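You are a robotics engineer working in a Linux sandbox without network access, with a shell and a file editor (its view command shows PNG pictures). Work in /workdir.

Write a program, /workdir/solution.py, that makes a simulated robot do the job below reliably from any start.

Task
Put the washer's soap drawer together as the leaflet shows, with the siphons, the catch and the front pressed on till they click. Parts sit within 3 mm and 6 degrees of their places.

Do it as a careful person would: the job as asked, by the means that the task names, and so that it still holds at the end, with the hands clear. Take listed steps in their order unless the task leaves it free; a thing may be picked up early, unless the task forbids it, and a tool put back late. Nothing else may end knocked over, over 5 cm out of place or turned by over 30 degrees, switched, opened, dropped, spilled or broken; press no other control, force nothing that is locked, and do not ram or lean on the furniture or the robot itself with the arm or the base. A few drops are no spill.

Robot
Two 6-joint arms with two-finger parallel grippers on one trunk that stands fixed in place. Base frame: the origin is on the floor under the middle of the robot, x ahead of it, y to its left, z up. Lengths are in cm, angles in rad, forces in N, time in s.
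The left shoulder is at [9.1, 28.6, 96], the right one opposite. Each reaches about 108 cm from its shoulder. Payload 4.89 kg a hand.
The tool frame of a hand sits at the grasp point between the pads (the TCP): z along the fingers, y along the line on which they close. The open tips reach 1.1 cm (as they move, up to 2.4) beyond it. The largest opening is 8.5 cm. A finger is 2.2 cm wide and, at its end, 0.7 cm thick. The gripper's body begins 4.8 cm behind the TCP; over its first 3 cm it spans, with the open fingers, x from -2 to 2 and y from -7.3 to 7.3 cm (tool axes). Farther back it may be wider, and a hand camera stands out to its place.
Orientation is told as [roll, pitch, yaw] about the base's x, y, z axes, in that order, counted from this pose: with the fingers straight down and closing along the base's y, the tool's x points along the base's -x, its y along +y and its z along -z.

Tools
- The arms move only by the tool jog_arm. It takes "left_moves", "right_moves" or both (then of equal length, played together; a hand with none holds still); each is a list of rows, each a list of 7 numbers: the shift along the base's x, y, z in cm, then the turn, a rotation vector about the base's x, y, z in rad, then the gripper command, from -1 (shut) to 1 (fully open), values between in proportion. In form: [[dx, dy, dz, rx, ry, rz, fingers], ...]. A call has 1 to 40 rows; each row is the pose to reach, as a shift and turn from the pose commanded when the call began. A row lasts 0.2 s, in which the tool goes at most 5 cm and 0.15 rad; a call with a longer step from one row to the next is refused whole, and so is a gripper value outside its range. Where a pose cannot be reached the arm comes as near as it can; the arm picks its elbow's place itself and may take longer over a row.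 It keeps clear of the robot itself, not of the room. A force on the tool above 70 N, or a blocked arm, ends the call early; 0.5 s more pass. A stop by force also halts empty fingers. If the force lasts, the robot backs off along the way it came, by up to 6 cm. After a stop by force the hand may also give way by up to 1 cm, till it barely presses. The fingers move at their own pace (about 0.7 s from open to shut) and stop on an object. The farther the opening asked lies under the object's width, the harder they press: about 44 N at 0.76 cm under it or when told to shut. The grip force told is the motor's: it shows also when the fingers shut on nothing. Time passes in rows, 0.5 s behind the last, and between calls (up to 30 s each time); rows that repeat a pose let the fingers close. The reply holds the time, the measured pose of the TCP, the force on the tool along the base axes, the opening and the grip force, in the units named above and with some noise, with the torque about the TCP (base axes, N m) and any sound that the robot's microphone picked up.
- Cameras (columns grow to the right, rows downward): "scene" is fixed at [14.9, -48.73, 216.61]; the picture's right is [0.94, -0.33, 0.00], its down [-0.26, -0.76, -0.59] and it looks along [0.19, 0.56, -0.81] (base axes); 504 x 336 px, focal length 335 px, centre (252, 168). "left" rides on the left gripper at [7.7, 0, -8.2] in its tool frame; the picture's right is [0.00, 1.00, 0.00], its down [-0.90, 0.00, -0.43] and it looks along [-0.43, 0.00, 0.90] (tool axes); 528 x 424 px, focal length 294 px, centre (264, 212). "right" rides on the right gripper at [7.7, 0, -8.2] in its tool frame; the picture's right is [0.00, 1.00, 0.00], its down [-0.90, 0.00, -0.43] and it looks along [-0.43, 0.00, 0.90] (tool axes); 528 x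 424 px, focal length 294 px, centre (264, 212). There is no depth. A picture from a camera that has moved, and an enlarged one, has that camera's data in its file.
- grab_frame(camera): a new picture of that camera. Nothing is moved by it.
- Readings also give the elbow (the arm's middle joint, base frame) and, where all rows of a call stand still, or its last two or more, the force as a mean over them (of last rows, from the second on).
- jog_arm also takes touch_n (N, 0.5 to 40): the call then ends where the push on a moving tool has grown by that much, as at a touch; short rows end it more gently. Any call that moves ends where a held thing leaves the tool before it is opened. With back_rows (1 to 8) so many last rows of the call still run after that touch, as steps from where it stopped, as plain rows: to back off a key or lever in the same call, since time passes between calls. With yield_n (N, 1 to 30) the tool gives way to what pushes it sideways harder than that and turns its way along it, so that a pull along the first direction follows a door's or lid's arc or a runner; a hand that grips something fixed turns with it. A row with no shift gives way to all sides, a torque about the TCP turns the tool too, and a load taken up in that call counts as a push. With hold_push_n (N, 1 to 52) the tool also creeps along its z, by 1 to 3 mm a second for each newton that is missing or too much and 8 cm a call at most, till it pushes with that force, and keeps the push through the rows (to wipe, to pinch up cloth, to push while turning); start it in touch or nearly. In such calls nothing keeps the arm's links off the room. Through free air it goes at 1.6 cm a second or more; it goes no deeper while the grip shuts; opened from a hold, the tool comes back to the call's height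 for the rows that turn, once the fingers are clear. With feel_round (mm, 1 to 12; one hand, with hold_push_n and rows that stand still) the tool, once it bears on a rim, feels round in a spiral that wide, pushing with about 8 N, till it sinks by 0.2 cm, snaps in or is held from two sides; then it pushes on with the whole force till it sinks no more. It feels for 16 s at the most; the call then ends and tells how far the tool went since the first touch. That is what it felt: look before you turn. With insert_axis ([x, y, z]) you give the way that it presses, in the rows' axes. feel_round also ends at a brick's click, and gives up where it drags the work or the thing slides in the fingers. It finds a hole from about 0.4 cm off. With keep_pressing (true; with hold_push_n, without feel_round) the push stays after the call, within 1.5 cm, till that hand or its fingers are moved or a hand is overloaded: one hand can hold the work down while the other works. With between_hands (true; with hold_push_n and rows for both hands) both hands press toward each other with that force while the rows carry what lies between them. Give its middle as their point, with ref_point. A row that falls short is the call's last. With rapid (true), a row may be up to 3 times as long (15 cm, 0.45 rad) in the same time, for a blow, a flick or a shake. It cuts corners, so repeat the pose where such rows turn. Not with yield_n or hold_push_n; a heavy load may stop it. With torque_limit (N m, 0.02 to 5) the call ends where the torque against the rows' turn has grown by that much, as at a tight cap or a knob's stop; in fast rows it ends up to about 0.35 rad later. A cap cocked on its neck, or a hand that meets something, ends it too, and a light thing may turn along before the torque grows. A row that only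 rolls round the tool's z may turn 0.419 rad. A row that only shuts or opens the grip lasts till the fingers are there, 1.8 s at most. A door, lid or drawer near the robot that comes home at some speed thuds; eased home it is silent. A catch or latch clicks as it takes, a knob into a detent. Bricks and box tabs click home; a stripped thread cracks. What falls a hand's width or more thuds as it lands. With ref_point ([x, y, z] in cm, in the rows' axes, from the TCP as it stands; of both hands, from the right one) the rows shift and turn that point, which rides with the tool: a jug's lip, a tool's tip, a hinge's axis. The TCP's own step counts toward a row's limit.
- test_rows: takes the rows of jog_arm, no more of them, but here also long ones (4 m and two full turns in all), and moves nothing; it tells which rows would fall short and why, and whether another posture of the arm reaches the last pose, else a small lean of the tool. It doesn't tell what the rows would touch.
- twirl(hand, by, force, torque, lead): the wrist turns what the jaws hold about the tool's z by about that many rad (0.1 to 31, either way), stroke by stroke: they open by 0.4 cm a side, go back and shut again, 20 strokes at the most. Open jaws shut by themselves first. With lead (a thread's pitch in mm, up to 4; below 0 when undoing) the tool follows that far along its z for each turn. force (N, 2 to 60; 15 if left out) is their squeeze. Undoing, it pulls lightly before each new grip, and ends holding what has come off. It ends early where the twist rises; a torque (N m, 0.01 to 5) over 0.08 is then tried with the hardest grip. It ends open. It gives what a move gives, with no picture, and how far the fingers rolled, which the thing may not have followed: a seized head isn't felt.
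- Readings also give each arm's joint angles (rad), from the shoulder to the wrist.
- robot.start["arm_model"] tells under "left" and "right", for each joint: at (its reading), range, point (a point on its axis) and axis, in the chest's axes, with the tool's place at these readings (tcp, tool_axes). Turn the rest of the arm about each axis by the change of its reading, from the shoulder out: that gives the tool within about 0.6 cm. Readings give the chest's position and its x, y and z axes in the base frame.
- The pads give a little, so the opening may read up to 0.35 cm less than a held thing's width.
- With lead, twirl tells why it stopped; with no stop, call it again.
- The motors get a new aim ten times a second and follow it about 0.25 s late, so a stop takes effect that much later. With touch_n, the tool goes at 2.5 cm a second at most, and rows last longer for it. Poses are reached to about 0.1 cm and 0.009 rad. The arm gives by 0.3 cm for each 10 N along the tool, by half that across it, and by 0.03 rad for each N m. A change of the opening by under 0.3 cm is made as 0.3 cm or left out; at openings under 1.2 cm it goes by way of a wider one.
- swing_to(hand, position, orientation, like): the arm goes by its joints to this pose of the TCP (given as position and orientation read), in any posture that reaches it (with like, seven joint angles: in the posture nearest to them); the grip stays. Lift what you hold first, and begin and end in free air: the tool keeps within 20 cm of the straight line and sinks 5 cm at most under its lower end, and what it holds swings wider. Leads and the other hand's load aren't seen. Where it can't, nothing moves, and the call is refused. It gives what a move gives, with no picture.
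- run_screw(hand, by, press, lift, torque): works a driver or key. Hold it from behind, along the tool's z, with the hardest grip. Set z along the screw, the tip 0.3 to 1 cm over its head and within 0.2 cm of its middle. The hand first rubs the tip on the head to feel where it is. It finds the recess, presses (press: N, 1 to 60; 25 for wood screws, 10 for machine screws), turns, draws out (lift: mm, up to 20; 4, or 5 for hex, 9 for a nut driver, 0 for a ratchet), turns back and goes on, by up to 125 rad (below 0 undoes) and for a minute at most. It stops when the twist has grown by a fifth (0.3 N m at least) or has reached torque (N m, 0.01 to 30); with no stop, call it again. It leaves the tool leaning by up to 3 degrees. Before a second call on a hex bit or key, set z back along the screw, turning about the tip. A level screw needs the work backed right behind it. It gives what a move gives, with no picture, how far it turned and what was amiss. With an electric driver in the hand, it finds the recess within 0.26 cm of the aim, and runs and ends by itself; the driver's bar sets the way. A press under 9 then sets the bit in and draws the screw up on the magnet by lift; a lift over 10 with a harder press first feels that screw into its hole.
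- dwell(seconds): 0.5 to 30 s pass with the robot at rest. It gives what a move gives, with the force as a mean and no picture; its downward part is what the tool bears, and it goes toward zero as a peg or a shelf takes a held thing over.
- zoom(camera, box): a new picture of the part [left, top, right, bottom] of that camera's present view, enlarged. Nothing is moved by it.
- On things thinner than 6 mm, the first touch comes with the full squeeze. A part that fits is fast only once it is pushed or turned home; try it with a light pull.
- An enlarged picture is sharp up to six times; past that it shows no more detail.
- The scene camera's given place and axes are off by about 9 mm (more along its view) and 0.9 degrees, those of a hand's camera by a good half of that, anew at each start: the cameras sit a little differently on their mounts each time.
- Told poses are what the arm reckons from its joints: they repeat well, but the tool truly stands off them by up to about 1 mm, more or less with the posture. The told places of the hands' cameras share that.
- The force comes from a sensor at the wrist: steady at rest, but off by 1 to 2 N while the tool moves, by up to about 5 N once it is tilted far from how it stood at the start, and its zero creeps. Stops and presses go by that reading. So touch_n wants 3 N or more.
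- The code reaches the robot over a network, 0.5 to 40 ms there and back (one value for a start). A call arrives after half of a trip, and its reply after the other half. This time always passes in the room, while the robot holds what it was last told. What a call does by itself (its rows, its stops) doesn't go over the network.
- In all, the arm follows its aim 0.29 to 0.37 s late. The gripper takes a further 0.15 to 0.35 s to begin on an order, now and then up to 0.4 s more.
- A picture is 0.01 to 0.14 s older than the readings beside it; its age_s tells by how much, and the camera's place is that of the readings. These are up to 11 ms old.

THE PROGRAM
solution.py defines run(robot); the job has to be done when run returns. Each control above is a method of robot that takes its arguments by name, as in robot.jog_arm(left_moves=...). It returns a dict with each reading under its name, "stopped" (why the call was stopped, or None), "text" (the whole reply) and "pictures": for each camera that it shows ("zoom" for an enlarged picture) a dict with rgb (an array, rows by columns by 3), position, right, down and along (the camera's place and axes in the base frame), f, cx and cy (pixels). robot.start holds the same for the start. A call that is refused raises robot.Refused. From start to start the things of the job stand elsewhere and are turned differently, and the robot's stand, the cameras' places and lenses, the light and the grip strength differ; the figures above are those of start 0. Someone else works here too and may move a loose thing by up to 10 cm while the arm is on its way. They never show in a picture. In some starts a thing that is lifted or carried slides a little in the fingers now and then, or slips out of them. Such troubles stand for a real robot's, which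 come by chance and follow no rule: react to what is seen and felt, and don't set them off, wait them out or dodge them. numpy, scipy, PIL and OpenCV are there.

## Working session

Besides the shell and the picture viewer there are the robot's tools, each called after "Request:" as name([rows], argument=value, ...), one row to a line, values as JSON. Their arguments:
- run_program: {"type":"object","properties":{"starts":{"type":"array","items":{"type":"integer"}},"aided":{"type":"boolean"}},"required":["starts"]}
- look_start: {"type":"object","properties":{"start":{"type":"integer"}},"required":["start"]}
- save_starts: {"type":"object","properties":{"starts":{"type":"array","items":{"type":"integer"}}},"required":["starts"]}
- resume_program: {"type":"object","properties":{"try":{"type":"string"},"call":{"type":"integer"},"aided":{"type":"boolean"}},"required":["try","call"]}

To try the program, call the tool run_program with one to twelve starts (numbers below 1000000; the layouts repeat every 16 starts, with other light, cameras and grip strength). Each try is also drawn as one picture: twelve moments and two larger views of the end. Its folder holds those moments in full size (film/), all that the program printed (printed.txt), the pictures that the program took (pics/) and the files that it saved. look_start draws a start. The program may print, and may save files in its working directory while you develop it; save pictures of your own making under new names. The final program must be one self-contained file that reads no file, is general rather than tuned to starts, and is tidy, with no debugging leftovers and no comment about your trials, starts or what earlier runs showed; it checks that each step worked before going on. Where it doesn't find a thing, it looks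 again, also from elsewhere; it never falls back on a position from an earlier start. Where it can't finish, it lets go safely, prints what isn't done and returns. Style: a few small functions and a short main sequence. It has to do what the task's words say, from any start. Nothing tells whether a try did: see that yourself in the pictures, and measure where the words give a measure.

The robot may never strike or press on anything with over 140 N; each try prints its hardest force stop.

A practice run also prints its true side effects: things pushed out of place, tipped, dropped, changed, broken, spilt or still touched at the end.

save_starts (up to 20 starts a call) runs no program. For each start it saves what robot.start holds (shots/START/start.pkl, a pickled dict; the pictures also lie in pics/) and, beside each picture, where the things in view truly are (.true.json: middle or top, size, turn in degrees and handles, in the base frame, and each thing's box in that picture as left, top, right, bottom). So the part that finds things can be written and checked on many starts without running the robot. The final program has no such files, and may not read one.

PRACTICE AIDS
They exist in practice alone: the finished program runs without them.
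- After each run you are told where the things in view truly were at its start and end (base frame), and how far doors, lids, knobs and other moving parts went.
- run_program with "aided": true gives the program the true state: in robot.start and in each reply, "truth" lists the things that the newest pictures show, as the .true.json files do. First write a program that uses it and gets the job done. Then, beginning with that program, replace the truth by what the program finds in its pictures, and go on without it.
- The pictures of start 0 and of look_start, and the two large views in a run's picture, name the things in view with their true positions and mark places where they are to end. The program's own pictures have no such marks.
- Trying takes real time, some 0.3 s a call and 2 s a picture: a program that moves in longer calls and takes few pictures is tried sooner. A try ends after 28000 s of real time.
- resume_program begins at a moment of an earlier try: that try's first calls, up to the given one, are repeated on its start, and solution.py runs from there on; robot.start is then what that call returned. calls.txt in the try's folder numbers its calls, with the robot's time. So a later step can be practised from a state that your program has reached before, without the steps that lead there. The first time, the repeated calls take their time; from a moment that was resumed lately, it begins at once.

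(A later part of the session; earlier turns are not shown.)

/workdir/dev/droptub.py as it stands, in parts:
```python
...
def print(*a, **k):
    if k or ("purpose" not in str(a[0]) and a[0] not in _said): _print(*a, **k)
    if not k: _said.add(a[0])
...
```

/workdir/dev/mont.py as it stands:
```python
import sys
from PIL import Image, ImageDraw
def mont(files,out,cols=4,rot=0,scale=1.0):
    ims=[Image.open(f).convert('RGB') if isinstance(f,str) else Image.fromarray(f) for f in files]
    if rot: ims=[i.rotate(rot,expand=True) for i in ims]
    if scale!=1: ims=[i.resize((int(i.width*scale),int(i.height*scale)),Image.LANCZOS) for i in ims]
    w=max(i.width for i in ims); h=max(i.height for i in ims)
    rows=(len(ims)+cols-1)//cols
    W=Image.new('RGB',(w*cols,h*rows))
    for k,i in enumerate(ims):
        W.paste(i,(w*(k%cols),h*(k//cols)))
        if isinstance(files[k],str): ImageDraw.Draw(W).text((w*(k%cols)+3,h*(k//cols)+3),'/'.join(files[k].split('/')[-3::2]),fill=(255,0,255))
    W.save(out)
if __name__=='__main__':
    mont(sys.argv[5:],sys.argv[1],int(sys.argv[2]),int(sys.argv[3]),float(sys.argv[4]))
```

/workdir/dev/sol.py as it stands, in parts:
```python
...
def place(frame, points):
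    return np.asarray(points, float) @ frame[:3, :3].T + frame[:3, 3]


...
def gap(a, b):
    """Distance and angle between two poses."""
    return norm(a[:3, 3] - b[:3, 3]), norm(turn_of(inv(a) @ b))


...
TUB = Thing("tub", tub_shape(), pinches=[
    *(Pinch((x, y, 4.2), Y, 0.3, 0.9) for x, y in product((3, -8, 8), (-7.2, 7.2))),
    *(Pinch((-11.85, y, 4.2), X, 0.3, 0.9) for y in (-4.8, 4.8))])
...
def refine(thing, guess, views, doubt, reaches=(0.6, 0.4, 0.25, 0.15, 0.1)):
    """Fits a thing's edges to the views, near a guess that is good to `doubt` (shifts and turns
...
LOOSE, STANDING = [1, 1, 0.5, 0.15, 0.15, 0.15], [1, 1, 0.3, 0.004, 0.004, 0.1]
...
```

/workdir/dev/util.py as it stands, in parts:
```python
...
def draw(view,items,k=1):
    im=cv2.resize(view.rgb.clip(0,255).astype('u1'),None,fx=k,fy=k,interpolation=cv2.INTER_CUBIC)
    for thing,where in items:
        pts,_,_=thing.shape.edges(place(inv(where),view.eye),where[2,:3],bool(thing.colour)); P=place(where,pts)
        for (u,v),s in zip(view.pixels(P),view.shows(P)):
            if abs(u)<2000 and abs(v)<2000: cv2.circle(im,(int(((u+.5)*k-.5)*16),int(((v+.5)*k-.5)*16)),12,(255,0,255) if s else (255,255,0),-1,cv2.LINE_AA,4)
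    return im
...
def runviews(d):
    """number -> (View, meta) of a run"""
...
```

```bash
cd /workdir; cat dev/f_plan.py dev/g_steps.py; cat dev/hook.py dev/util.py dev/edit.py
```

```text
# ---------------------------------------------------------------- choosing a grasp

SLACK = 0.8   # how much wider than their load the fingers open to let go
Grasp = namedtuple("Grasp", "tool pinch cost")   # tool: the tool's pose in the thing's frame
Plan = namedtuple("Plan", "grasp start opening goal")


@lru_cache(maxsize=None)
def grasps(thing):
    """All ways to pinch a thing, from all round and with a deep or a shallow bite."""
    found = []
    for rank, pinch in enumerate(thing.pinches):
        for sign, k, bite, aside in product((1, -1), range(32), np.arange(pinch.bite, 0, -0.3),
                                            (0, 0.7, -0.7)):
            along = pose(turn=k * np.pi / 16 * pinch.axis)[:3, :3] @ (X if pinch.axis[2] else -Z)
            axes = np.c_[np.cross(sign * pinch.axis, along), sign * pinch.axis, along]
            tool = pose(pinch.point, axes) @ pose((aside, 0, bite - tip_depth(pinch.width)))
            found.append(Grasp(tool, pinch, (rank > 0) + 1.5 * (pinch.bite - bite) + abs(aside)))
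    return found


def over_table(bench, thing, poses, grasp, width):
    """At which of a thing's poses the gripper that holds it stays above the table."""
    def heights(frames, points):
        return frames[..., 2, :3] @ points.T + frames[..., 2, 3:]

    corners = gripper_shape(round(width, 1), True).corners
    floor = heights(poses, thing.shape.corners).min(-1).clip(max=bench.table + 0.45)
    needed = np.where(corners[:, 2] > -1, 0.1, 0.3 - 0.2 * corners[:, 2])
    return (heights(poses @ grasp.tool, corners) - needed).min(-1) > floor


def is_clear(bench, thing, where, grasp, opening):
    """Whether the gripper has room round a thing, both open and closed on it."""
    leaflet = pose(np.maximum(bench.leaflet, where[:3, 3] - (9, 99, 99)))
    others = [(thing.shape, where), *bench.shapes_besides(thing), (LEAFLET, leaflet)]
    return over_table(bench, thing, where, grasp, opening) and not any(
        gripper_shape(round(width, 1), True).meets(shape, inv(where @ grasp.tool) @ at, 0.0)
        for width in (grasp.pinch.width + 0.1, opening) for shape, at in others)


def plan_move(bench, hand, thing, goals, costs, most_lean):
    """The easiest grasp with which a hand can bring a thing to one of the goals, or None."""
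    def strain(poses, grasp):
        return np.where(over_table(bench, thing, poses, grasp, grasp.pinch.width),
                        hand.strain(poses @ grasp.tool, most_lean), np.inf)

    starts, options = spun(bench.where[thing], thing.spins if thing.spins > 2 else 1), []
    for grasp in grasps(thing):
        picks = strain(starts, grasp)
        if picks.min() < np.inf:
            puts = strain(goals, grasp) + costs
            cost = grasp.cost + picks.min() + puts.min() + bench.daring * np.random.rand()
            options += [(cost, grasp, picks, puts)] * int(cost < np.inf)
    for _, grasp, picks, puts in sorted(options, key=lambda option: option[0]):
        width = grasp.pinch.width
        start, opening = next(((start, opening) for opening in (min(width + 2.6, OPEN), width + SLACK)
                               for start in easiest(starts, picks)
                               if is_clear(bench, thing, start, grasp, opening)), (None, 0))
        goal = next((goal for goal in easiest(goals, puts)
                     if opening and is_clear(bench, thing, goal, grasp, width + SLACK)), None)
        if goal is not None and hand.reaches(start @ grasp.tool, goal @ grasp.tool):
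            return Plan(grasp, start, opening, goal)
    return None


def easiest(poses, costs):
    return [poses[k] for k in np.argsort(costs)[:12] if costs[k] < np.inf]


def plan_fitting(bench, hand, part):
    """A way to put a part straight into the tub. One that cannot stand may be held aslant."""
    seats = bench.where[TUB] @ spun(part.seat, part.spins)
    turns = np.array([gap(seat, bench.where[part])[1] for seat in seats]) * (part.spins == 2)
    if part.rests[0][0] is Z:
        return plan_move(bench, hand, part, seats, 0.3 * turns, 0.45)
    return plan_move(bench, hand, part, np.r_[seats, raised(seats, 1.2)],
                     np.r_[0.3 * turns, 2 + 0.3 * turns], 1.02)


def free_spots(bench, hand, part, others):
    """Up to three spots in the trays that a hand reaches, far from the other things."""
    spots = [spot for thing, at in bench.where.items() if thing.shape is TRAY
             for spot in place(at, grid(np.arange(-8, 8.1)).reshape(-1, 3))
             if hand.strain(tool_pose(spot + 12 * Z, (0, 0, 0)), 0.1) < np.inf]
    spots.sort(key=lambda spot: 0.1 * norm(spot - bench.middle(part)) - others.query(spot[:2])[0])
    return [np.r_[spot[:2], bench.table + 0.4] for spot in spread(spots, 5)[:3]]


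def plan_righting(bench, hand, part):
    """A way to set a part down in a tray, as much nearer to upright as one grasp allows, or else
    as it lies. If it has to lie, its top is to point at the robot: so the next grasp can right it."""
    others = KDTree(np.vstack([place(at, shape.samples[:, :3])[:, :2]
                               for shape, at in bench.shapes_besides(part)]))
    rests = [(rank, up) for rank, group in enumerate([*part.rests, [bench.where[part][2, :3]]])
             for up in group]
    goals, costs = [], []
    for order, spot in enumerate(free_spots(bench, hand, part, others)):
        for (rank, up), k in product(rests, range(16)):
            for goal in spun(part.shape.resting(up, k * np.pi / 8, spot), min(part.spins, 2)):
                if others.query(place(goal, part.shape.corners)[:, :2])[0].min() > 1:
                    top_away = goal[:3, 2] @ unit((spot - hand.base) * (X + Y))
                    turn = gap(goal, bench.where[TUB])[1] * (part.spins == 1)
                    goals += [goal, raised(goal, 0.8)]
                    costs += [10 * rank + order + 2 * top_away + turn + extra for extra in (0, 5)]
    return goals and plan_move(bench, hand, part, np.array(goals), np.array(costs), 1.02)


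def plan_for_either(bench, planner, part):
    """A hand and its plan for a part, trying the hand on the part's side first; or two Nones."""
    nearer = bench.hand_for(bench.middle(part))
    for hand in (nearer, bench.other(nearer)):
        bench.park(bench.other(hand))
        plan = planner(bench, hand, part)
        if plan:
            return hand, plan
    return None, None


# ---------------------------------------------------------------- the steps

ATTEMPTS = 10
NUDGES = [(0, 0), (0.12, 0), (-0.12, 0), (0, 0.15), (0, -0.15), (0.25, 0), (-0.25, 0),
          (0, 0.3), (0, -0.3)]


def survey(bench):
    """Gauges both cameras, and finds the tub, the parts and the trays in which they stand."""
    for hand in bench.hands:
        spots = [np.array((x, hand.base[1] * share, 0)) for share in (0.6, 1) for x in (72, 84, 60)]
        if not any(bench.look_at(spot, pitch=ASLANT).calibrate() for spot in spots):
            raise Trouble(f"the {hand.side} camera could not be gauged")
    find(bench, TUB)
    bench.leaflet = bench.where[TUB][:3, 3]
    for last, part in zip([TUB] + PARTS, PARTS):
        find(bench, part, bench.middle(last))
    for plate in PARTS[2:4]:
        bench.where[Thing("rack", RACK)] = bench.where[plate]
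    for parts in (PARTS[:4], PARTS[4:]):
        examine(bench, Thing("tray", TRAY, proof=0.42), np.mean([bench.middle(part) for part in parts], 0))


def look_again(bench, part):
    """Finds the tub and a part anew, and looks whether the loose parts near it have shifted."""
    find(bench, TUB, bench.middle(TUB))
    for other in PARTS[len(bench.done) + 1:]:
        if norm(bench.middle(other) - bench.middle(part)) < 18:
            examine(bench, other, bench.middle(other))
    find(bench, part, bench.middle(part))


def take(bench, hand, thing, plan):
    """Closes in on a thing, looking at each step whether it is still there, and grips it."""
    bench.where[thing], grasp, views = plan.start, plan.grasp, []
    bench.travel(hand, hand.nearer(backed(plan.start @ grasp.tool, 12)))
    track(bench, hand, thing, views)
    hand.fingers(plan.opening)
    hand.move(hand.nearer(backed(bench.where[thing] @ grasp.tool, 5)), 2.0)
    track(bench, hand, thing, views)
    goal = bench.where[thing] @ grasp.tool
    if hand.move(goal, 0.5, touch_n=5) and gap(hand.tool, goal)[0] > 0.3:
        raise Trouble(f"the fingers met something on the way to the {thing.name}")
    track(bench, hand, thing, views)
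    hand.settle(bench.where[thing] @ grasp.tool)
    hand.fingers(0)
    if abs(hand.width - grasp.pinch.width) > 0.35:
        hand.fingers(plan.opening)
        raise Trouble(f"the fingers did not close on the {thing.name}")
    off = inv(hand.tool) @ bench.where[thing] @ grasp.tool
    hand.load, hand.thickness = thing, hand.width
    hand.grip = pose(off[:3, 3] * (X + Z), turn_of(off) * Y) @ inv(grasp.tool)


def set_down(bench, hand, goal):
    """Lowers the load till it stands, and lets go."""
    part, tool = hand.load, goal @ inv(hand.grip)
    bench.travel(hand, hand.nearer(raised(tool, 1.5)))
    hand.move(raised(tool, -0.6), 0.2, touch_n=4)
    bench.where[part] = hand.tool @ hand.grip
    hand.release()


def rearrange(bench, part):
    """Sets a part down where it can be gripped anew or, if it is hemmed in, a loose neighbour."""
    def distance(thing):
        outline = place(bench.where[thing], thing.shape.samples[:, :3])
        return (thing is not part) * norm(outline - bench.middle(part), axis=1).min()

    for thing in sorted((thing for thing in PARTS if thing not in bench.done), key=distance):
        if distance(thing) < part.shape.radius + 4:
            hand, plan = plan_for_either(bench, plan_righting, thing)
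            if plan:
                take(bench, hand, thing, plan)
                return set_down(bench, hand, plan.goal)
    raise Trouble(f"the {part.name} cannot be gripped as it lies")


def bring_tub_near(bench):
    """Slides the tub over bare table, if need be, till the arms reach all seats still empty."""
    def spare(tub):
        return min(bench.hand_for(bench.middle(part)).spare(
            tool_pose(place(tub @ part.seat, part.top) + 7 * Z, (0, 0, 0)))
            for part in PARTS if part not in bench.done)

    tub = bench.where[TUB]
    if spare(tub) > 1:
        return
    hand = bench.look_at(bench.middle(TUB) - 6 * X, pitch=ASLANT)
    room, goals, costs = Room(bench.view(hand, TUB), tub), [], []
    for back, aside, turn in product(range(0, 28), range(-10, 11, 2), (0, -0.15, 0.15, -0.3, 0.3)):
        half, goal = [pose((-s * back, s * aside, 0)) @ tub @ pose(turn=s * turn * Z) for s in (0.5, 1)]
        if spare(goal) > 1.6:
            clearance = min(room.under(TUB.shape, half), room.under(TUB.shape, goal))
            goals += [goal] * int(clearance > 0)
            costs += [0.2 * np.hypot(back, aside) + 3 * abs(turn) + max(3 - clearance, 0)] * int(clearance > 0)
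    plan = goals and plan_move(bench, hand, TUB, np.array(goals), np.array(costs), 0.45)
    if not plan:
        raise Trouble("the tub cannot be brought within reach")
    take(bench, hand, TUB, plan)
    hand.move(plan.goal @ inv(hand.grip), 0.8)
    bench.where[TUB] = plan.goal
    hand.release()
    if not examine(bench, TUB, bench.middle(TUB)):
        raise Trouble("the tub is not where it was put")


def insert(bench, hand, part, plan):
    """Carries the held part to the tub, lines it up, feels it into its seat and lets go."""
    def tool(x, y, z):
        return bench.where[TUB] @ pose((x, y, z)) @ seat @ inv(hand.grip)

    seat, views = inv(bench.where[TUB]) @ plan.goal, []
    entry = part.entry - (seat - part.seat)[2, 3]
    bench.travel(hand, hand.nearer(tool(3, 0, RIM + 3.5 - seat[2, 3])))
    track_load(bench, hand, plan.grasp.pinch.axis)
    track(bench, hand, TUB, views)
    hand.move(hand.nearer(tool(0, 0, RIM + 3 - seat[2, 3])), 1.5)
    hand.move(tool(0, 0, max(entry, RIM - seat[2, 3]) + 0.5), 1.0)
    track_load(bench, hand, plan.grasp.pinch.axis)
    track(bench, hand, TUB, views)
    for x, y in NUDGES:
        hand.settle(tool(x, y, entry + 0.4), hand.grip[:3, 3])
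        hand.move(tool(x, y, -0.3), 0.25, touch_n=6)
        if (hand.tool - tool(0, 0, 0))[2, 3] < entry / 2:
            bench.where[part] = hand.tool @ hand.grip
            hand.release()
            return
        hand.move(raised(hand.tool, 0.4))
    raise Trouble(f"the {part.name} does not go in")


def press_home(bench, hand, part):
    """Presses a part down with the shut fingertips till it clicks, or lightly if it has no click."""
    top, home = place(bench.where[part], part.top), place(bench.where[TUB] @ part.seat, part.top)
    yaw = np.arctan2(-hand.tool[0, 1], hand.tool[1, 1])
    tool = tool_pose(np.r_[top[:2], home[2] + tip_depth(0)], (0, 0, yaw))
    above = raised(tool, max(top[2] - home[2], 0) + 1.5)
    bench.travel(hand, above)
    hand.fingers(0)
    hand.settle(raised(above, -0.8))
    hand.move(raised(tool, -0.6), 0.25, touch_n=5)
    for force in (20, 30, 40, 52) if part.clicks else (8,):
        if not bench.clicked:
            hand.jog([hand.tool] * 6, hold_push_n=force)
    height = (hand.tool - tool)[2, 3]
    hand.move(hand.nearer(raised(above, 5)), 1.5)
    bench.jammed = (part.clicks and not bench.clicked) or abs(height) > 0.4
    if bench.jammed:
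        raise Trouble(f"the {part.name} did not go home")


def check_seated(bench, hand, part):
    """Looks whether a part sits within 3 mm and 6 degrees of its place; in doubt, from higher up."""
    hand.fingers(OPEN)
    views = []
    for _ in range(3):
        bench.where[part] = bench.where[TUB] @ part.seat
        track(bench, hand, TUB, views)
        seat, view = bench.where[TUB] @ part.seat, bench.close_up(hand, part)
        view.blockers.append((GUIDES, bench.where[TUB]))
        fit = refine(part, seat, [view], [0.3, 0.3, 0.03, 0.005, 0.005, 0.05], FINE[1:])
        distance, angle = gap(fit.pose, seat)
        if fit.support > 0.3 and distance < 0.3 and angle < 0.1:
            return
        hand.move(hand.nearer(raised(hand.tool, 6)))
    raise Trouble(f"the {part.name} is not seen in its place")


def in_seat(bench, part):
    """Whether a part was last seen well on its way into its seat."""
    off = inv(bench.where[TUB] @ part.seat) @ bench.where[part]
    return norm(off[:2, 3]) < 0.5 and off[2, 3] < part.entry / 2 and off[2, 2] > 0.985


def advance(bench, part):
    """Fits a part if one grasp can do it, else sets it down more upright. Tells if it is fitted."""
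    bring_tub_near(bench)
    if bench.clicked or (in_seat(bench, part) and not bench.jammed):
        hand = bench.use(bench.middle(part))
    else:
        hand, plan = plan_for_either(bench, plan_fitting, part)
        if not plan:
            rearrange(bench, part)
            return False
        take(bench, hand, part, plan)
        insert(bench, hand, part, plan)
    press_home(bench, hand, part)
    check_seated(bench, hand, part)
    return True


def empty_hands(bench):
    """Puts back whatever is held and draws the hands up."""
    for hand in bench.hands:
        if hand.load in PARTS:
            set_down(bench, hand, bench.where[hand.load])
        elif hand.load:
            hand.release()
        elif hand.tool[2, 3] < bench.table + 15:
            hand.move(hand.nearer(backed(hand.tool, 4)), 1.0)


def fit(bench, part):
    """Works on a part till it is fitted, looking anew after each move and each mishap."""
    bench.sounds.clear()
    searches = 0
    for attempt in range(ATTEMPTS):
        bench.daring = 0.3 * attempt
        try:
            if attempt:
                empty_hands(bench)
                look_again(bench, part)
            if advance(bench, part):
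                bench.done.append(part)
                return
        except (Trouble, bench.hands[0].robot.Refused) as trouble:
            print(f"{part.name}: {trouble}")
            searches += isinstance(trouble, Lost)
            if searches == 2:
                break
    raise Trouble(f"the {part.name} could not be fitted")


def assemble(bench):
    survey(bench)
    for part in PARTS:
        fit(bench, part)


def withdraw(bench):
    for hand in bench.hands:
        bench.park(hand)


def run(robot):
    bench = Bench(robot)
    for stage in (assemble, empty_hands, withdraw):
        try:
            stage(bench)
        except (Trouble, robot.Refused) as trouble:
            print(f"Stopped: {trouble}")
    missing = [part.name for part in PARTS if part not in bench.done]
    print("Not fitted: " + ", ".join(missing) if missing else "The drawer is put together.")


# ================================================================ DEV HOOKS
import time as _time, pickle as _pickle, os as _os
np.set_printoptions(precision=2, suppress=True, linewidth=200)
_LOG = open("log.txt", "w"); _T = {}; _S = {"n": 0, "t": 0, "pics": 0, "ov": 0}
_NAMES = dict(zip(['green siphon','blue siphon','teal baffle','orange gate','softener grille','release catch','drawer front','dispenser drawer tub'], PARTS + [TUB]))
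def _log(*a): print(f"[{_S['n']:3d} {_S['t']:5.0f}]", *a, file=_LOG, flush=True)
def _yaw(w): return np.degrees(np.arctan2(w[1, 0], w[0, 0]))
def _desc(thing, w):
    m = place(w, np.array([.4, 0, 2.52]) if thing is TUB else thing.shape.middle)
    s = f"{m} yaw {_yaw(w):.1f} up {w[2,:3]}"
    if thing in _T: s += f" ERR {m - _T[thing]['centre']} truth yaw {_T[thing]['yaw']} tilt {_T[thing]['tilt']}"
    return s
def _overlay(view, thing, where, tag):
    im = view.rgb.clip(0, 255).astype('u1').copy()
    pts, _, _ = thing.shape.edges(place(inv(where), view.eye), where[2, :3], bool(thing.colour)); P = place(where, pts)
    for (u, v), s in zip(view.pixels(P), view.shows(P)):
        if abs(u) < 2000 and abs(v) < 2000: cv2.circle(im, (int(u * 16), int(v * 16)), 14, (255, 0, 255) if s else (255, 255, 0), -1, cv2.LINE_AA, 4)
    _os.makedirs("ov", exist_ok=True); cv2.imwrite(f"ov/{view.n:03d}_{thing.name.split()[-1]}_{tag}.jpg", im[..., ::-1])
class _Robot:
    def __init__(s, r): s.r, s.start, s.Refused = r, r.start, r.Refused
    def __getattr__(s, name):
        def call(**kw):
            _S["n"] += 1
            try: reply = getattr(s.r, name)(**kw)
            except s.Refused as e: _log("REFUSED", name, e); raise
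            _S["t"] = reply.get("time", _S["t"])
            if name in ("zoom", "grab_frame"):
                for t in reply.get("truth", []):
                    if t["name"] in _NAMES: _T[_NAMES[t["name"]]] = t
            if name == "test_rows" and "short" in reply["text"]: _log("  test_rows", reply["text"][:130])
            if name == "jog_arm":
                side = "left" if "left_moves" in kw else "right"; opt = {k: v for k, v in kw.items() if "moves" not in k}
                short = [l[:110] for l in reply["text"].split("\n") if "reach" in l or "short" in l]
                _log("    jog", side[0], len(kw[side + "_moves"]), np.array(reply[side + "_position"]), reply[side + "_orientation"], "F", reply[side + "_ft_force"], "w", reply[side + "_grip_width"], opt or "", (reply["stopped"] or "")[:60], *short, "HEARD " + reply["heard"] if "heard" in reply else "")
            return reply
        return call
def _wrap(name, after=None):
    f = globals()[name]
    def g(*a, **k):
        _log(name, *[x.name for x in a if isinstance(x, Thing)], "MB", _rss("VmRSS"), _rss("VmHWM")) if not after else None
        t = _time.process_time()
        try: r = f(*a, **k)
        except Trouble as e:
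            if not getattr(e, "told", 0): _log("TROUBLE in", name, e); e.told = 1
            raise
        if after: after(r, _time.process_time() - t, *a)
        return r
    globals()[name] = g
_fits = []
_refine = refine
def refine(thing, guess, views, doubt, *a):
    r = _refine(thing, guess, views, doubt, *a); _fits.append((thing, guess, views, r)); del _fits[:-3]; return r
_view = Bench.view
def _v(self, hand, thing=None, points=None):
    v = _view(self, hand, thing, points); v.n = _S["n"]
    _META[v.n] = dict(camera=v.camera, tool=hand.tool, width=hand.width, balance=hand.balance, things={t.name + (str(k) if t.name in ("tray", "rack") else ""): w for k, (t, w) in enumerate(self.things().items())}, thing=thing and thing.name, truth={t.name: q for t, q in _T.items()})
    return v
_META = {}
Bench.view = _v
def _a_examine(r, dt, bench, thing, spot, again=False):
    _W.sort(key=lambda e: -e[0][0]); (ev, s), w, views = _W[0] if _W else ((0, 0), np.eye(4), [])
    other = next((e[0] for e in _W if min(gap(e[1], t)[0] + 5 * gap(e[1], t)[1] for t in spun(w, thing.spins)) > 2), (0, 0)); _W.clear()
    if r: w = bench.where[thing]
    _log("examine", thing.name, r, f"{dt:.1f}s", f"ev {ev:.0f} vs {other[0]:.0f} last {s:.2f}", _desc(thing, w))
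    for v in views: _overlay(v, thing, w, "ex"); _META[v.n].update(tag="ex", spot=spot)
_W = []; _weigh = weigh
def weigh(thing, where, views):
    r = _weigh(thing, where, views); _W.append((r, where, views)); return r
def _a_track(r, dt, bench, hand, thing, views):
    _log("  track", thing.name, f"{_fits[-2][3][1]:.2f} {_fits[-1][3][1]:.2f}", "single-joint", (inv(_fits[-1][3][0]) @ _fits[-2][3][0])[:3, 3], _desc(thing, bench.where[thing])); _overlay(views[-1], thing, bench.where[thing], "tr")
def _a_load(r, dt, bench, hand, axis):
    th, g, views, (w, s, *_) = _fits[-1]; m = place(w, th.shape.middle) - place(g, th.shape.middle)
    _log("  load", th.name, f"{s:.2f}", "shift(tool)", hand.tool[:3, :3].T @ m, "turn", np.degrees(turn_of(inv(hand.tool) @ w @ inv(g) @ hand.tool)), _desc(th, w)); _overlay(views[-1], th, w, "ld")
def _a_plan(r, dt, bench, hand, thing, *a):
    if not r: return _log("plan", thing.name, f"{dt:.1f}s NONE")
    e = lambda t: np.degrees(Rotation.from_matrix(t[:3, :3] @ DOWN).as_euler("xyz")).round()
    _log("plan", thing.name, hand.side, f"{dt:.1f}s", r.grasp.pinch.point, r.grasp.pinch.axis, f"cost {r.grasp.cost:.2f} open {r.opening:.1f}", e(r.start @ r.grasp.tool), e(r.goal @ r.grasp.tool), "goal", r.goal[:3, 3], "up", r.goal[2, :3])
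def _a_check(r, dt, bench, hand, part):
    th, g, views, (w, s, *_) = _fits[-1]; d = inv(bench.where[TUB] @ part.seat) @ w
    _log("check", part.name, f"{s:.2f}", d[:3, 3], np.degrees(turn_of(d))); _overlay(views[-1], th, w, "ck")
def _a_susp(r, dt, bench, thing, view): _log("suspects", thing.name, f"{dt:.1f}s", *[s.round() for s in r])
for _n, _a in dict(examine=_a_examine, track=_a_track, track_load=_a_load, plan_move=_a_plan, check_seated=_a_check, suspects=_a_susp, take=None, insert=None, press_home=None, set_down=None, find=None, advance=None, empty_hands=None).items(): _wrap(_n, _a)
_run = run
def run(robot):
    try: _run(_Robot(robot))
    finally: _log("maxrss", _rss("VmHWM"), "cpu", _time.process_time()); _pickle.dump(_META, open("meta.pkl", "wb"))
import sys,json,pickle,glob,time,subprocess
subprocess.run('cat /workdir/dev/[a-h]_*.py > /workdir/dev/sol.py',shell=True)
sys.path.insert(0,'/workdir/dev')
from sol import *
import sol
from mont import mont
from PIL import Image
np.set_printoptions(precision=3,suppress=True,linewidth=170)
def load(path):
    d=json.load(open(path.replace('.png','.json'))); d={k:(np.array(v) if isinstance(v,list) else v) for k,v in d.items()}
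    d['rgb']=np.array(Image.open(path).convert('RGB')); return d
def told(p):
    u,_,vt=np.linalg.svd(np.array([p['right'],p['down'],p['along']]).T); return pose(p['position'],u@vt)
def toolof(r,side): return pose(r[side+'_position'],Rotation.from_euler('xyz',r[side+'_orientation']).as_matrix()@np.diag([-1.,1,-1]))
def draw(view,items,k=1):
    im=cv2.resize(view.rgb.clip(0,255).astype('u1'),None,fx=k,fy=k,interpolation=cv2.INTER_CUBIC)
    for thing,where in items:
        pts,_,_=thing.shape.edges(place(inv(where),view.eye),where[2,:3],bool(thing.colour)); P=place(where,pts)
        for (u,v),s in zip(view.pixels(P),view.shows(P)):
            if abs(u)<2000 and abs(v)<2000: cv2.circle(im,(int(((u+.5)*k-.5)*16),int(((v+.5)*k-.5)*16)),12,(255,0,255) if s else (255,255,0),-1,cv2.LINE_AA,4)
    return im
NAMES=dict(zip(['green siphon','blue siphon','teal baffle','orange gate','softener grille','release catch','drawer front','dispenser drawer tub'],PARTS+[TUB]))
def tpose(t):
    th=NAMES[t['name']]; R=pose(turn=Z*np.radians(t['yaw']))
    m=np.array([.4,0,2.52]) if th is TUB else th.shape.middle
    return pose(t['centre'])@R@pose(-m)
NOM=pose([7.7,0,-8.2],np.array([[0,1,0],[-.903,0,-.43],[-.43,0,.903]]).T); _u,_,_vt=np.linalg.svd(NOM[:3,:3]); NOM[:3,:3]=_u@_vt
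def calib(pics,mount=NOM):
    v=View(pics[0],mount)
    fits=[refine(FINGERS,pose(o),[v],[1,1,1,.01,.01,.01],(.4,.3,.2,.1)) for o in product((-.55,0,.55),repeat=3)]
    w,sc=max(fits,key=lambda f:f[1]); n=sum(norm(f[0][:3,3]-w[:3,3])<.1 for f in fits)
    w,sc=refine(FINGERS,w,[View(p,mount) for p in pics[-2:]],[1,1,1,.02,.02,.02],(.15,.1,.06,.04,.03))
    return inv(w)@mount,sc,n
def calib(pics,mount=NOM):
    v=View(pics[0],mount)
    fits=[refine(FINGERS,pose(o),[v],[1,1,1,.02,.02,.02],(.4,.3,.2,.1)) for o in product((-.9,-.3,.3,.9),repeat=3)]
    w,sc=max(fits,key=lambda f:f[1]); n=sum(norm(f[0][:3,3]-w[:3,3])<.1 for f in fits)
    w,sc=refine(FINGERS,w,[v],[1,1,1,.02,.02,.02],(.15,.1,.06,.04,.03))
    return inv(w)@mount,sc,n
def dataset():
    import os
    if not os.path.exists('/tmp/ds.pkl'):
        D=[]
        for d in sorted(glob.glob('/workdir/runs/00[67]_start*')):
            T=pickle.load(open(d+'/truth.pkl','rb')); P={int(f.split('/')[-1][:3]):load(f) for f in glob.glob(d+'/pics/0*.png') if '000_' not in f}
            corr={}
            for side,k in(('left',3),('right',4)):
                m,sc,n=calib([P[k]]); corr[side]=inv(NOM)@m
                if sc<.85: print('calib',d,side,sc)
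            D.append((d.split('_')[-1],T,P,corr))
        pickle.dump(D,open('/tmp/ds.pkl','wb'))
    for name,T,P,corr in pickle.load(open('/tmp/ds.pkl','rb')):
        def V(k,P=P,corr=corr):
            side='left' if k in(3,5,6,7,8,12) else 'right'
            return View(P[k],told(P[k])@corr[side],[(gripper_shape(8.5),told(P[k])@inv(NOM))])
        yield name,T,V
def yaw_of(frame): return np.arctan2(frame[1, 0], frame[0, 0])
BYNAME={t.name:t for t in PARTS+[TUB]}
def runviews(d):
    """number -> (View, meta) of a run"""
    M=pickle.load(open(d+'/meta.pkl','rb')); pics=sorted((f for f in glob.glob(d+'/pics/*.png') if '/000_' not in f),key=lambda f:int(f.split('/')[-1].split('_')[0])); calls=[int(l.split()[0]) for l in open(d+'/calls.txt') if 'zoom' in l or 'grab_frame' in l]; assert len(pics)==len(calls),(len(pics),len(calls)); files=dict(zip(calls,pics))
    def V(n,bal=None):
        m=M[n]; bl=[(BYNAME[k].shape if k in BYNAME else {'tray':TRAY,'rack':RACK}[k.rstrip('0123456789')],w) for k,w in m['things'].items() if k.rstrip('0123456789')!=m['thing']]+[(gripper_shape(round(m['width'],1)),m['tool'])]
        p=load(files[n]); bal=m.get('balance') if bal is None else bal
        if bal is not None and m['thing'] in BYNAME and BYNAME[m['thing']].colour: p['rgb']=(p['rgb']*bal).clip(max=255)
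        v=View(p,m['camera'],bl); v.n=n; return v
    return M,V
def sub(f,*pairs):
    s=open('/workdir/dev/'+f).read()
    for a,b in zip(pairs[::2],pairs[1::2]):
        assert s.count(a)==1,(f,a,s.count(a)); s=s.replace(a,b)
    open('/workdir/dev/'+f,'w').write(s)
def subdef(f,name,text):
    """replace a top-level def"""
    import re
    s=open('/workdir/dev/'+f).read(); m=re.search(r'^def '+name+r'\(.*?(?=^\n\n\S|\Z)',s,re.S|re.M); assert m,name
    open('/workdir/dev/'+f,'w').write(s[:m.start()]+text+s[m.end():])
```

```bash
cd /workdir; for s in 256 274 279 281; do echo == $s; grep -n -B14 -A3 "tub is not where it was" runs/028_start$s/log.txt | cut -c1-230 | head -22; done
```

```text
== 256
72-[ 84   168]     jog l 15 [ 47.97  54.52 103.93] [-0.002, -0.004, 0.002] F [0.5, -0.1, 0.1] w 8.51   
73-[ 85   173]     jog r 21 [ 76.01 -15.58 105.18] [-0.002, -0.252, -0.55] F [0.5, -0.7, 0.6] w 8.51   
74-[ 87   176]     jog r 9 [ 81.25 -24.82 108.71] [-0.005, 0.199, -0.007] F [0.1, -0.1, 2.2] w 8.51   
75-[ 89   178]     jog r 9 [ 76.02 -30.96 105.26] [-0.002, -0.246, 0.553] F [0.5, 0.4, 0.5] w 8.51   
76-[ 90   178] examine tray True 3.0s ev 129 vs 123 last 0.53 [ 90.22 -23.27  74.95] yaw 88.9 up [ 0. -0.  1.]
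77-[ 90   178] advance green siphon MB 148 227
78-[ 91   185]     jog r 16 [ 48.03 -54.51 103.99] [-0.002, -0.002, -0.002] F [0.5, -0.3, 0.5] w 8.51   
79-[ 92   190]     jog l 23 [ 70.76   5.86 104.9 ] [-0.002, -0.242, 0.002] F [0.7, 0.3, -0.6] w 8.51   
80-[ 94   190] plan tub left 0.9s (3, -7.2, 4.2) [0. 1. 0.] cost 0.00 open 2.9 [  -0.   -0. -107.] [ -0.  -0. -90.] goal [77.16  2.86 74.03] up [ 0. -0.  1.]
81-[ 94   190] take tub MB 150 227
82-[ 95   197]     jog l 20 [83.39  6.11 91.81] [0.0, -0.005, -1.871] F [0.2, 0.2, 0.3] w 8.51   
83-[ 96   197]   track tub 0.86 0.86 single-joint [ 0.  0. -0.] [90.89  6.55 76.6 ] yaw -107.0 up [-0. -0.  1.] ERR [-0.21  0.05  0.1 ] truth yaw -107.0 tilt 0
84-[ 97   199]     jog l 2 [83.39  6.12 91.82] [0.002, -0.005, -1.871] F [0.2, 0.4, 0.4] w 2.89   
85-[ 98   201]     jog l 5 [83.27  6.22 84.84] [0.0, 0.004, -1.871] F [0.6, 0.2, 0.8] w 2.89   
86:[ 99   201] TROUBLE in track the tub is not where it was
87-[ 99   201] empty_hands MB 150 227
88-[100   202]     jog l 5 [83.24  6.19 88.76] [0.0, 0.004, -1.871] F [0.5, 0.3, 0.2] w 2.89   
89-[100   202] find tub MB 150 227
== 274
70-[ 82   165]     jog l 14 [ 48.01  54.43 104.  ] [0.0, 0.003, 0.002] F [0.7, -0.1, 0.4] w 8.53   
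71-[ 83   169]     jog r 15 [ 60.23 -23.72 105.87] [-0.003, -0.253, -0.548] F [-0.6, -0.1, -1.2] w 8.53   
72-[ 85   172]     jog r 9 [ 72.56 -31.4  109.33] [0.005, 0.202, -0.002] F [-0.8, 0.4, 0.7] w 8.53   
73-[ 87   174]     jog r 9 [ 60.34 -38.86 105.81] [-0.005, -0.25, 0.553] F [-0.7, 0.6, -0.7] w 8.53   
74-[ 88   174] examine tray True 2.9s ev 698 vs 698 last 0.66 [ 74.1  -30.35  74.59] yaw 112.5 up [ 0. -0.  1.]
75-[ 88   174] advance green siphon MB 142 218
76-[ 89   180]     jog r 10 [ 48.07 -54.59 104.01] [0.0, 0.0, 0.004] F [0.4, 0.7, 0.2] w 8.53   
77-[ 90   185]     jog l 22 [ 57.07   3.92 104.94] [0.003, -0.248, 0.002] F [-0.6, -0.2, -0.3] w 8.53   
78-[ 92   185] plan tub left 1.2s (3, -7.2, 4.2) [0. 1. 0.] cost 0.00 open 2.9 [  0.  -0. -86.] [  0.  -0. -86.] goal [77.51  2.69 74.04] up [0. 0. 1.]
79-[ 92   185] take tub MB 144 218
80-[ 93   191]     jog l 17 [71.44  1.17 91.73] [-0.003, -0.005, -1.506] F [0.0, 0.0, 0.3] w 8.53   
81-[ 94   191]   track tub 0.89 0.89 single-joint [ 0. -0.  0.] [78.32  4.11 76.56] yaw -86.3 up [0. 0. 1.] ERR [-0.08 -0.09  0.06] truth yaw -86.0 tilt 0
82-[ 95   193]     jog l 2 [71.45  1.17 91.74] [-0.001, -0.005, -1.506] F [0.1, -0.1, 0.4] w 2.92   
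83-[ 96   195]     jog l 5 [71.3   1.12 84.78] [-0.003, -0.005, -1.506] F [0.1, 0.1, 0.7] w 2.92   
84:[ 97   195] TROUBLE in track the tub is not where it was
85-[ 97   195] empty_hands MB 144 218
86-[ 98   197]     jog l 6 [71.33  1.11 88.83] [-0.001, -0.005, -1.506] F [0.3, 0.3, -0.4] w 2.92   
87-[ 98   197] find tub MB 144 218
== 279
71-[ 83   155] examine tray True 3.3s ev 814 vs 812 last 0.66 [83.7  28.67 74.79] yaw -75.0 up [-0.  0.  1.]
72-[ 84   163]     jog l 18 [ 47.94  54.63 104.24] [-0.003, 0.005, 0.005] F [-0.2, -0.5, -0.2] w 8.51   
73-[ 85   166]     jog r 14 [ 70.47 -32.81 106.11] [-0.004, -0.248, -0.55] F [-0.4, 0.0, -0.3] w 8.51   
74-[ 87   169]     jog r 9 [ 82.57 -40.73 109.76] [0.0, 0.197, -0.003] F [-0.5, -0.1, 0.5] w 8.51   
75-[ 89   172]     jog r 9 [ 70.55 -48.73 106.18] [-0.002, -0.249, 0.551] F [-0.2, 0.5, -0.6] w 8.51   
76-[ 90   172] examine tray True 3.4s ev 617 vs 615 last 0.64 [ 85.07 -40.38  74.89] yaw 99.9 up [-0. -0.  1.]
77-[ 90   172] advance green siphon MB 141 224
78-[ 91   180]     jog r 20 [ 64.51  -4.07 106.1 ] [0.005, -0.251, 0.0] F [0.0, 0.1, -0.9] w 8.51   
79-[ 93   180] plan tub right 0.9s (3, -7.2, 4.2) [0. 1. 0.] cost 0.00 open 2.9 [ 0.  0. 86.] [ 0.  0. 86.] goal [77.84 -1.65 74.21] up [ 0. -0.  1.]
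80-[ 93   180] take tub MB 143 224
81-[ 94   186]     jog r 17 [78.47 -6.19 91.93] [0.002, 0.004, 1.501] F [-0.5, 0.3, 0.1] w 8.51   
82-[ 95   186]   track tub 0.92 0.92 single-joint [-0.    0.   -0.01] [85.82 -3.93 76.67] yaw -93.9 up [-0.  0.  1.] ERR [0.02 0.17 0.17] truth yaw -94.0 tilt 0
83-[ 96   188]     jog r 2 [78.47 -6.2  91.92] [0.002, 0.004, 1.501] F [-0.3, 0.2, 0.0] w 2.93   
84-[ 97   189]     jog r 5 [78.5  -5.98 84.86] [-0.007, -0.002, 1.501] F [-0.4, 0.1, -0.2] w 2.93   
85:[ 98   189] TROUBLE in track the tub is not where it was
86-[ 98   189] empty_hands MB 143 224
87-[ 99   191]     jog r 6 [78.45 -5.99 88.82] [-0.007, -0.002, 1.501] F [-0.2, -0.1, -1.0] w 2.93   
88-[ 99   191] find tub MB 143 224
== 281
71-[ 83   165]     jog l 15 [ 47.86  54.59 103.94] [-0.002, -0.003, 0.0] F [0.7, -0.2, 0.0] w 8.51   
72-[ 84   169]     jog r 17 [ 64.52 -19.27 104.76] [0.004, -0.251, -0.554] F [-0.4, 0.0, 0.4] w 8.51   
73-[ 86   172]     jog r 9 [ 75.96 -26.73 108.11] [-0.002, 0.199, -0.002] F [-0.7, 0.9, -0.2] w 8.51   
74-[ 88   174]     jog r 9 [ 63.91 -34.44 104.65] [0.0, -0.25, 0.55] F [-0.2, 0.9, 0.4] w 8.51   
75-[ 89   174] examine tray True 3.1s ev 824 vs 814 last 0.69 [ 78.06 -27.2   74.75] yaw 88.9 up [ 0. -0.  1.]
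76-[ 89   174] advance green siphon MB 142 227
77-[ 90   180]     jog r 12 [ 48.05 -54.55 103.97] [-0.002, 0.002, 0.002] F [-0.3, 1.0, -0.6] w 8.51   
78-[ 91   186]     jog l 23 [ 63.2    3.51 105.45] [0.003, -0.248, 0.004] F [0.0, -0.1, -0.5] w 8.51   
79-[ 93   186] plan tub left 1.1s (3, -7.2, 4.2) [0. 1. 0.] cost 0.00 open 2.9 [  -0.    0. -101.] [  -0.    0. -101.] goal [77.1  -0.04 73.99] up [-0. -0.  1.]
80-[ 93   186] take tub MB 144 227
81-[ 94   193]     jog l 19 [76.52  2.32 91.78] [-0.004, 0.003, -1.757] F [-0.1, 0.4, 0.1] w 8.51   
82-[ 95   193]   track tub 0.91 0.91 single-joint [ 0. -0.  0.] [84.01  3.6  76.55] yaw -100.7 up [-0. -0.  1.] ERR [-0.09  0.2   0.05] truth yaw -101.0 tilt 0
83-[ 96   195]     jog l 2 [76.52  2.33 91.79] [-0.004, 0.003, -1.757] F [-0.1, 0.1, 0.2] w 2.87   
84-[ 97   196]     jog l 5 [76.45  2.33 84.77] [-0.003, 0.003, -1.756] F [0.5, -0.2, 0.4] w 2.87   
85:[ 98   196] TROUBLE in track the tub is not where it was
86-[ 98   196] empty_hands MB 144 227
87-[ 99   198]     jog l 6 [76.48  2.32 88.79] [-0.003, 0.003, -1.756] F [0.8, 0.2, -0.8] w 2.87   
88-[ 99   198] find tub MB 144 227
--
167-[188   369]     jog l 5 [79.3   5.96 85.  ] [0.007, 0.002, -0.195] F [0.8, 0.0, 0.7] w 4.52   
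168-[189   369]   track green siphon 0.53 0.40 single-joint [-0.02 -0.    0.04] [79.36  5.89 77.11] yaw -11.3 up [0. 0. 1.] ERR [-0.04 -0.01  0.01] truth yaw -113.0 tilt 0
169-[190   372]     jog l 12 [79.45  5.85 79.94] [0.007, 0.002, -0.195] F [-0.1, 0.3, 0.4] w 4.52 {'touch_n': 5}  
```

```bash
cd /workdir/dev; cat > w1.py <<'E'
from util import *
for s,n in ((256,99),(274,97),(279,98),(281,98),(281,201)):
    M,V=runviews(f'/workdir/runs/028_start{s}')
    v=V(n); w=M[n]['things']['tub']
    f=refine(TUB,w,[v],STANDING)
    print(s,n,M[n]['thing'],f.support,f.count,f.weakest,gap(f.pose,w), {k:(t['centre'],t['yaw']) for k,t in M[n]['truth'].items() if k=='tub'}, place(w,[.4,0,2.52]))
    cv2.imwrite(f'/tmp/fa_{s}_{n}.png',draw(v,[(TUB,f.pose)])[...,::-1])
ims=[cv2.imread(f) for f in sorted(glob.glob('/tmp/fa_*.png'))]
ims+= [ims[0]*0]
cv2.imwrite('/tmp/fa.jpg',np.vstack([np.hstack(ims[:3]),np.hstack(ims[3:6])]))
E
python3 w1.py
```

```text
256 99 tub 0.1069078947368421 608 0.1044776119402985 (np.float64(0.28256444079025533), np.float64(0.006903972532023656)) {'tub': ([84.7, 6.1, 76.5], -105.0)} [90.893  6.546 76.599]
274 97 tub 0.19924098671726756 527 0.19863013698630136 (np.float64(0.5277484056254168), np.float64(0.003453307290062759)) {'tub': ([72.8, 4.1, 76.5], -84.0)} [78.325  4.109 76.559]
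279 98 tub 0.041720990873533245 767 0.051118210862619806 (np.float64(0.19712295630179283), np.float64(0.01610783817596423)) {'tub': ([88.1, -10.8, 76.5], -95.0)} [85.822 -3.93  76.67 ]
281 98 tub 0.14331210191082802 628 0.07894736842105263 (np.float64(0.5623155180199874), np.float64(0.013643543896795915)) {'tub': ([74.3, 1.8, 76.5], -99.0)} [84.008  3.6   76.547]
281 201 tub 0.5848375451263538 831 0.06746031746031746 (np.float64(0.29756466950337607), np.float64(0.0011744305762953996)) {'tub': ([74.2, 1.0, 76.5], -99.0)} [74.292  1.927 76.459]
```

View /tmp/fa.jpg

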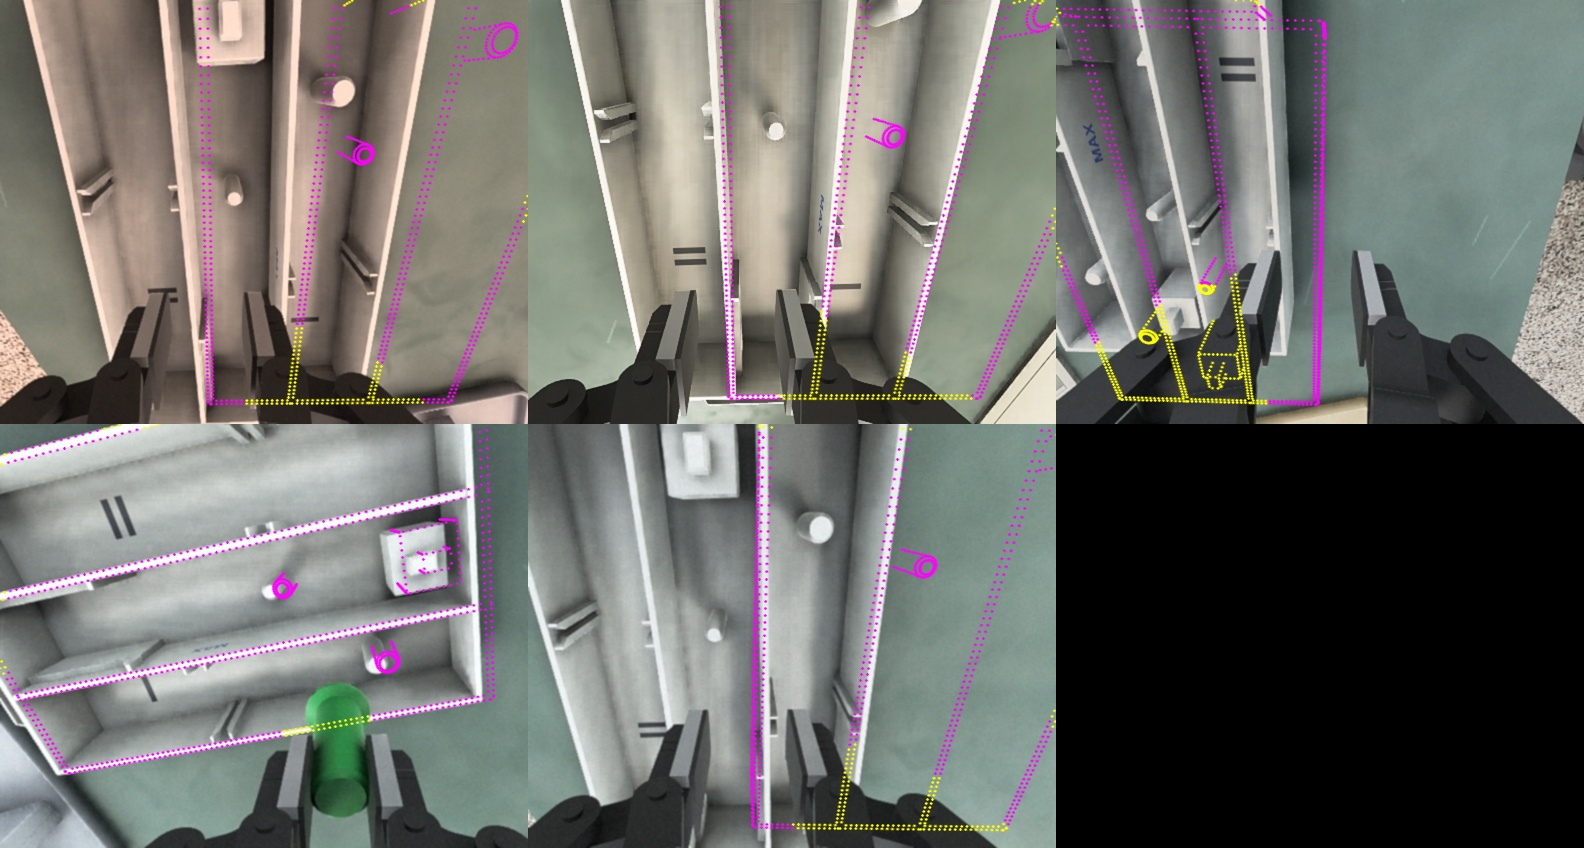

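```bash
cd /workdir; grep -n -A42 "^\[168" runs/028_start281/log.txt | cut -c1-220 | tail -36
```

```text
155-[176   338]     jog l 9 [ 73.37  28.3  108.91] [0.002, 0.199, -0.002] F [0.5, 0.0, 0.2] w 8.51   
156-[177   338] suspects green siphon 0.2s [79.  6. 77.]
157-[178   343]     jog l 19 [79.6   6.66 94.58] [0.002, 0.003, -1.726] F [-0.2, 0.4, 0.4] w 8.51   
158-[180   347]     jog l 17 [81.09  5.97 94.29] [0.0, 0.199, -0.157] F [0.8, 0.2, 0.4] w 8.51   
159-[182   351]     jog l 17 [79.35  5.16 94.53] [-0.002, 0.0, 1.417] F [0.4, -0.1, 0.2] w 8.51   
160-[183   351] examine green siphon True 9.6s ev 117 vs 10 last 0.82 [79.37  5.92 76.97] yaw -0.0 up [-0.  0.  1.] ERR [-0.03  0.02 -0.13] truth yaw -113.0 tilt 0
161-[183   351] advance green siphon MB 155 227
162-[184   351] plan green siphon left 0.6s (0, 0, 4) [0. 1. 0.] cost 0.45 open 4.5 [  0.   0. -11.] [ -0.   0. -20.] goal [80.17  8.5  74.33] up [-0. -0.  1.]
163-[184   351] take green siphon MB 155 227
164-[185   366]     jog l 18 [79.27  5.84 91.82] [0.007, 0.002, -0.195] F [0.1, -0.1, 0.5] w 8.51   
165-[186   366]   track green siphon 0.57 0.61 single-joint [ 0.04 -0.02 -0.1 ] [79.36  5.93 77.15] yaw -11.3 up [0. 0. 1.] ERR [-0.04  0.03  0.05] truth yaw -113.0 tilt 0
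166-[187   367]     jog l 2 [79.27  5.85 91.83] [-0.002, 0.002, -0.196] F [0.4, -0.1, 0.7] w 4.52   
167-[188   369]     jog l 5 [79.3   5.96 85.  ] [0.007, 0.002, -0.195] F [0.8, 0.0, 0.7] w 4.52   
168-[189   369]   track green siphon 0.53 0.40 single-joint [-0.02 -0.    0.04] [79.36  5.89 77.11] yaw -11.3 up [0. 0. 1.] ERR [-0.04 -0.01  0.01] truth yaw -113.0 tilt 0
169-[190   372]     jog l 12 [79.45  5.85 79.94] [0.007, 0.002, -0.195] F [-0.1, 0.3, 0.4] w 4.52 {'touch_n': 5}  
170-[191   372]   track green siphon 0.34 0.35 single-joint [ 0.16 -0.03 -0.16] [79.34  5.89 77.14] yaw -11.3 up [0. 0. 1.] ERR [-0.06 -0.01  0.04] truth yaw -113.0 tilt 0
171-[192   374]     jog l 2 [79.26  5.9  79.99] [-0.002, -0.009, -0.196] F [0.4, 0.1, 0.0] w 4.52   
172-[193   375]     jog l 2 [79.37  5.86 80.  ] [-0.002, -0.007, -0.196] F [0.1, 0.1, 0.3] w 4.52   
173-[194   376]     jog l 2 [79.37  5.86 80.  ] [-0.002, -0.009, -0.196] F [-0.3, 0.1, 0.3] w 4.52   
174-[195   377]     jog l 2 [79.27  5.89 80.  ] [-0.002, -0.009, -0.196] F [0.2, 0.3, 0.3] w 4.52   
175-[196   378]     jog l 2 [79.36  5.86 79.93] [-0.002, -0.007, -0.196] F [0.2, 0.3, -0.1] w 4.52   
176-[197   380]     jog l 2 [79.31  5.87 80.09] [0.002, -0.009, -0.194] F [-0.2, 0.7, 3.9] w 1.88   
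177-[197   380] insert green siphon MB 155 227
178-[198   382]     jog l 7 [79.28  5.87 87.85] [0.0, -0.009, -0.196] F [0.5, 0.3, -0.1] w 1.88   
179-[199   383]     jog l 3 [79.75  5.57 87.98] [0.0, -0.009, -0.349] F [0.2, 0.4, 0.1] w 1.88   
180-[200   383]   load green siphon 0.92 shift(tool) [ 0.1  -0.02 -0.  ] turn [ 0.53 -0.67 -0.  ] [79.65  5.58 85.03] yaw -20.0 up [ 0.01 -0.01  1.  ]
181-[201   383] TROUBLE in track the tub is not where it was
182-[201   383] empty_hands MB 155 227
183-[201   383] set_down MB 155 227
184-[202   384]     jog l 3 [79.49  5.82 87.94] [0.012, 0.004, -0.199] F [0.6, -0.1, 0.3] w 1.88   
185-[203   386]     jog l 6 [79.45  5.81 81.63] [0.012, 0.004, -0.199] F [0.1, -0.1, 0.5] w 1.88   
186-[204   389]     jog l 12 [79.44  5.92 80.12] [0.012, 0.004, -0.199] F [-0.1, 0.4, 1.3] w 1.88 {'touch_n': 4} stopped in row 11 (left hand): the force on the tool changed 
187-[205   390]     jog l 2 [79.44  5.92 80.12] [0.012, 0.004, -0.19] F [0.0, 0.7, 0.7] w 2.64   
188-[206   392]     jog l 5 [79.41  5.8  84.06] [0.012, 0.004, -0.19] F [0.7, 0.2, -0.2] w 2.67   
189-[206   392] find tub MB 155 227
190-[207   393]     jog l 2 [79.43  5.9  84.92] [0.012, 0.004, -0.19] F [0.2, -0.1, -0.4] w 2.67   
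```

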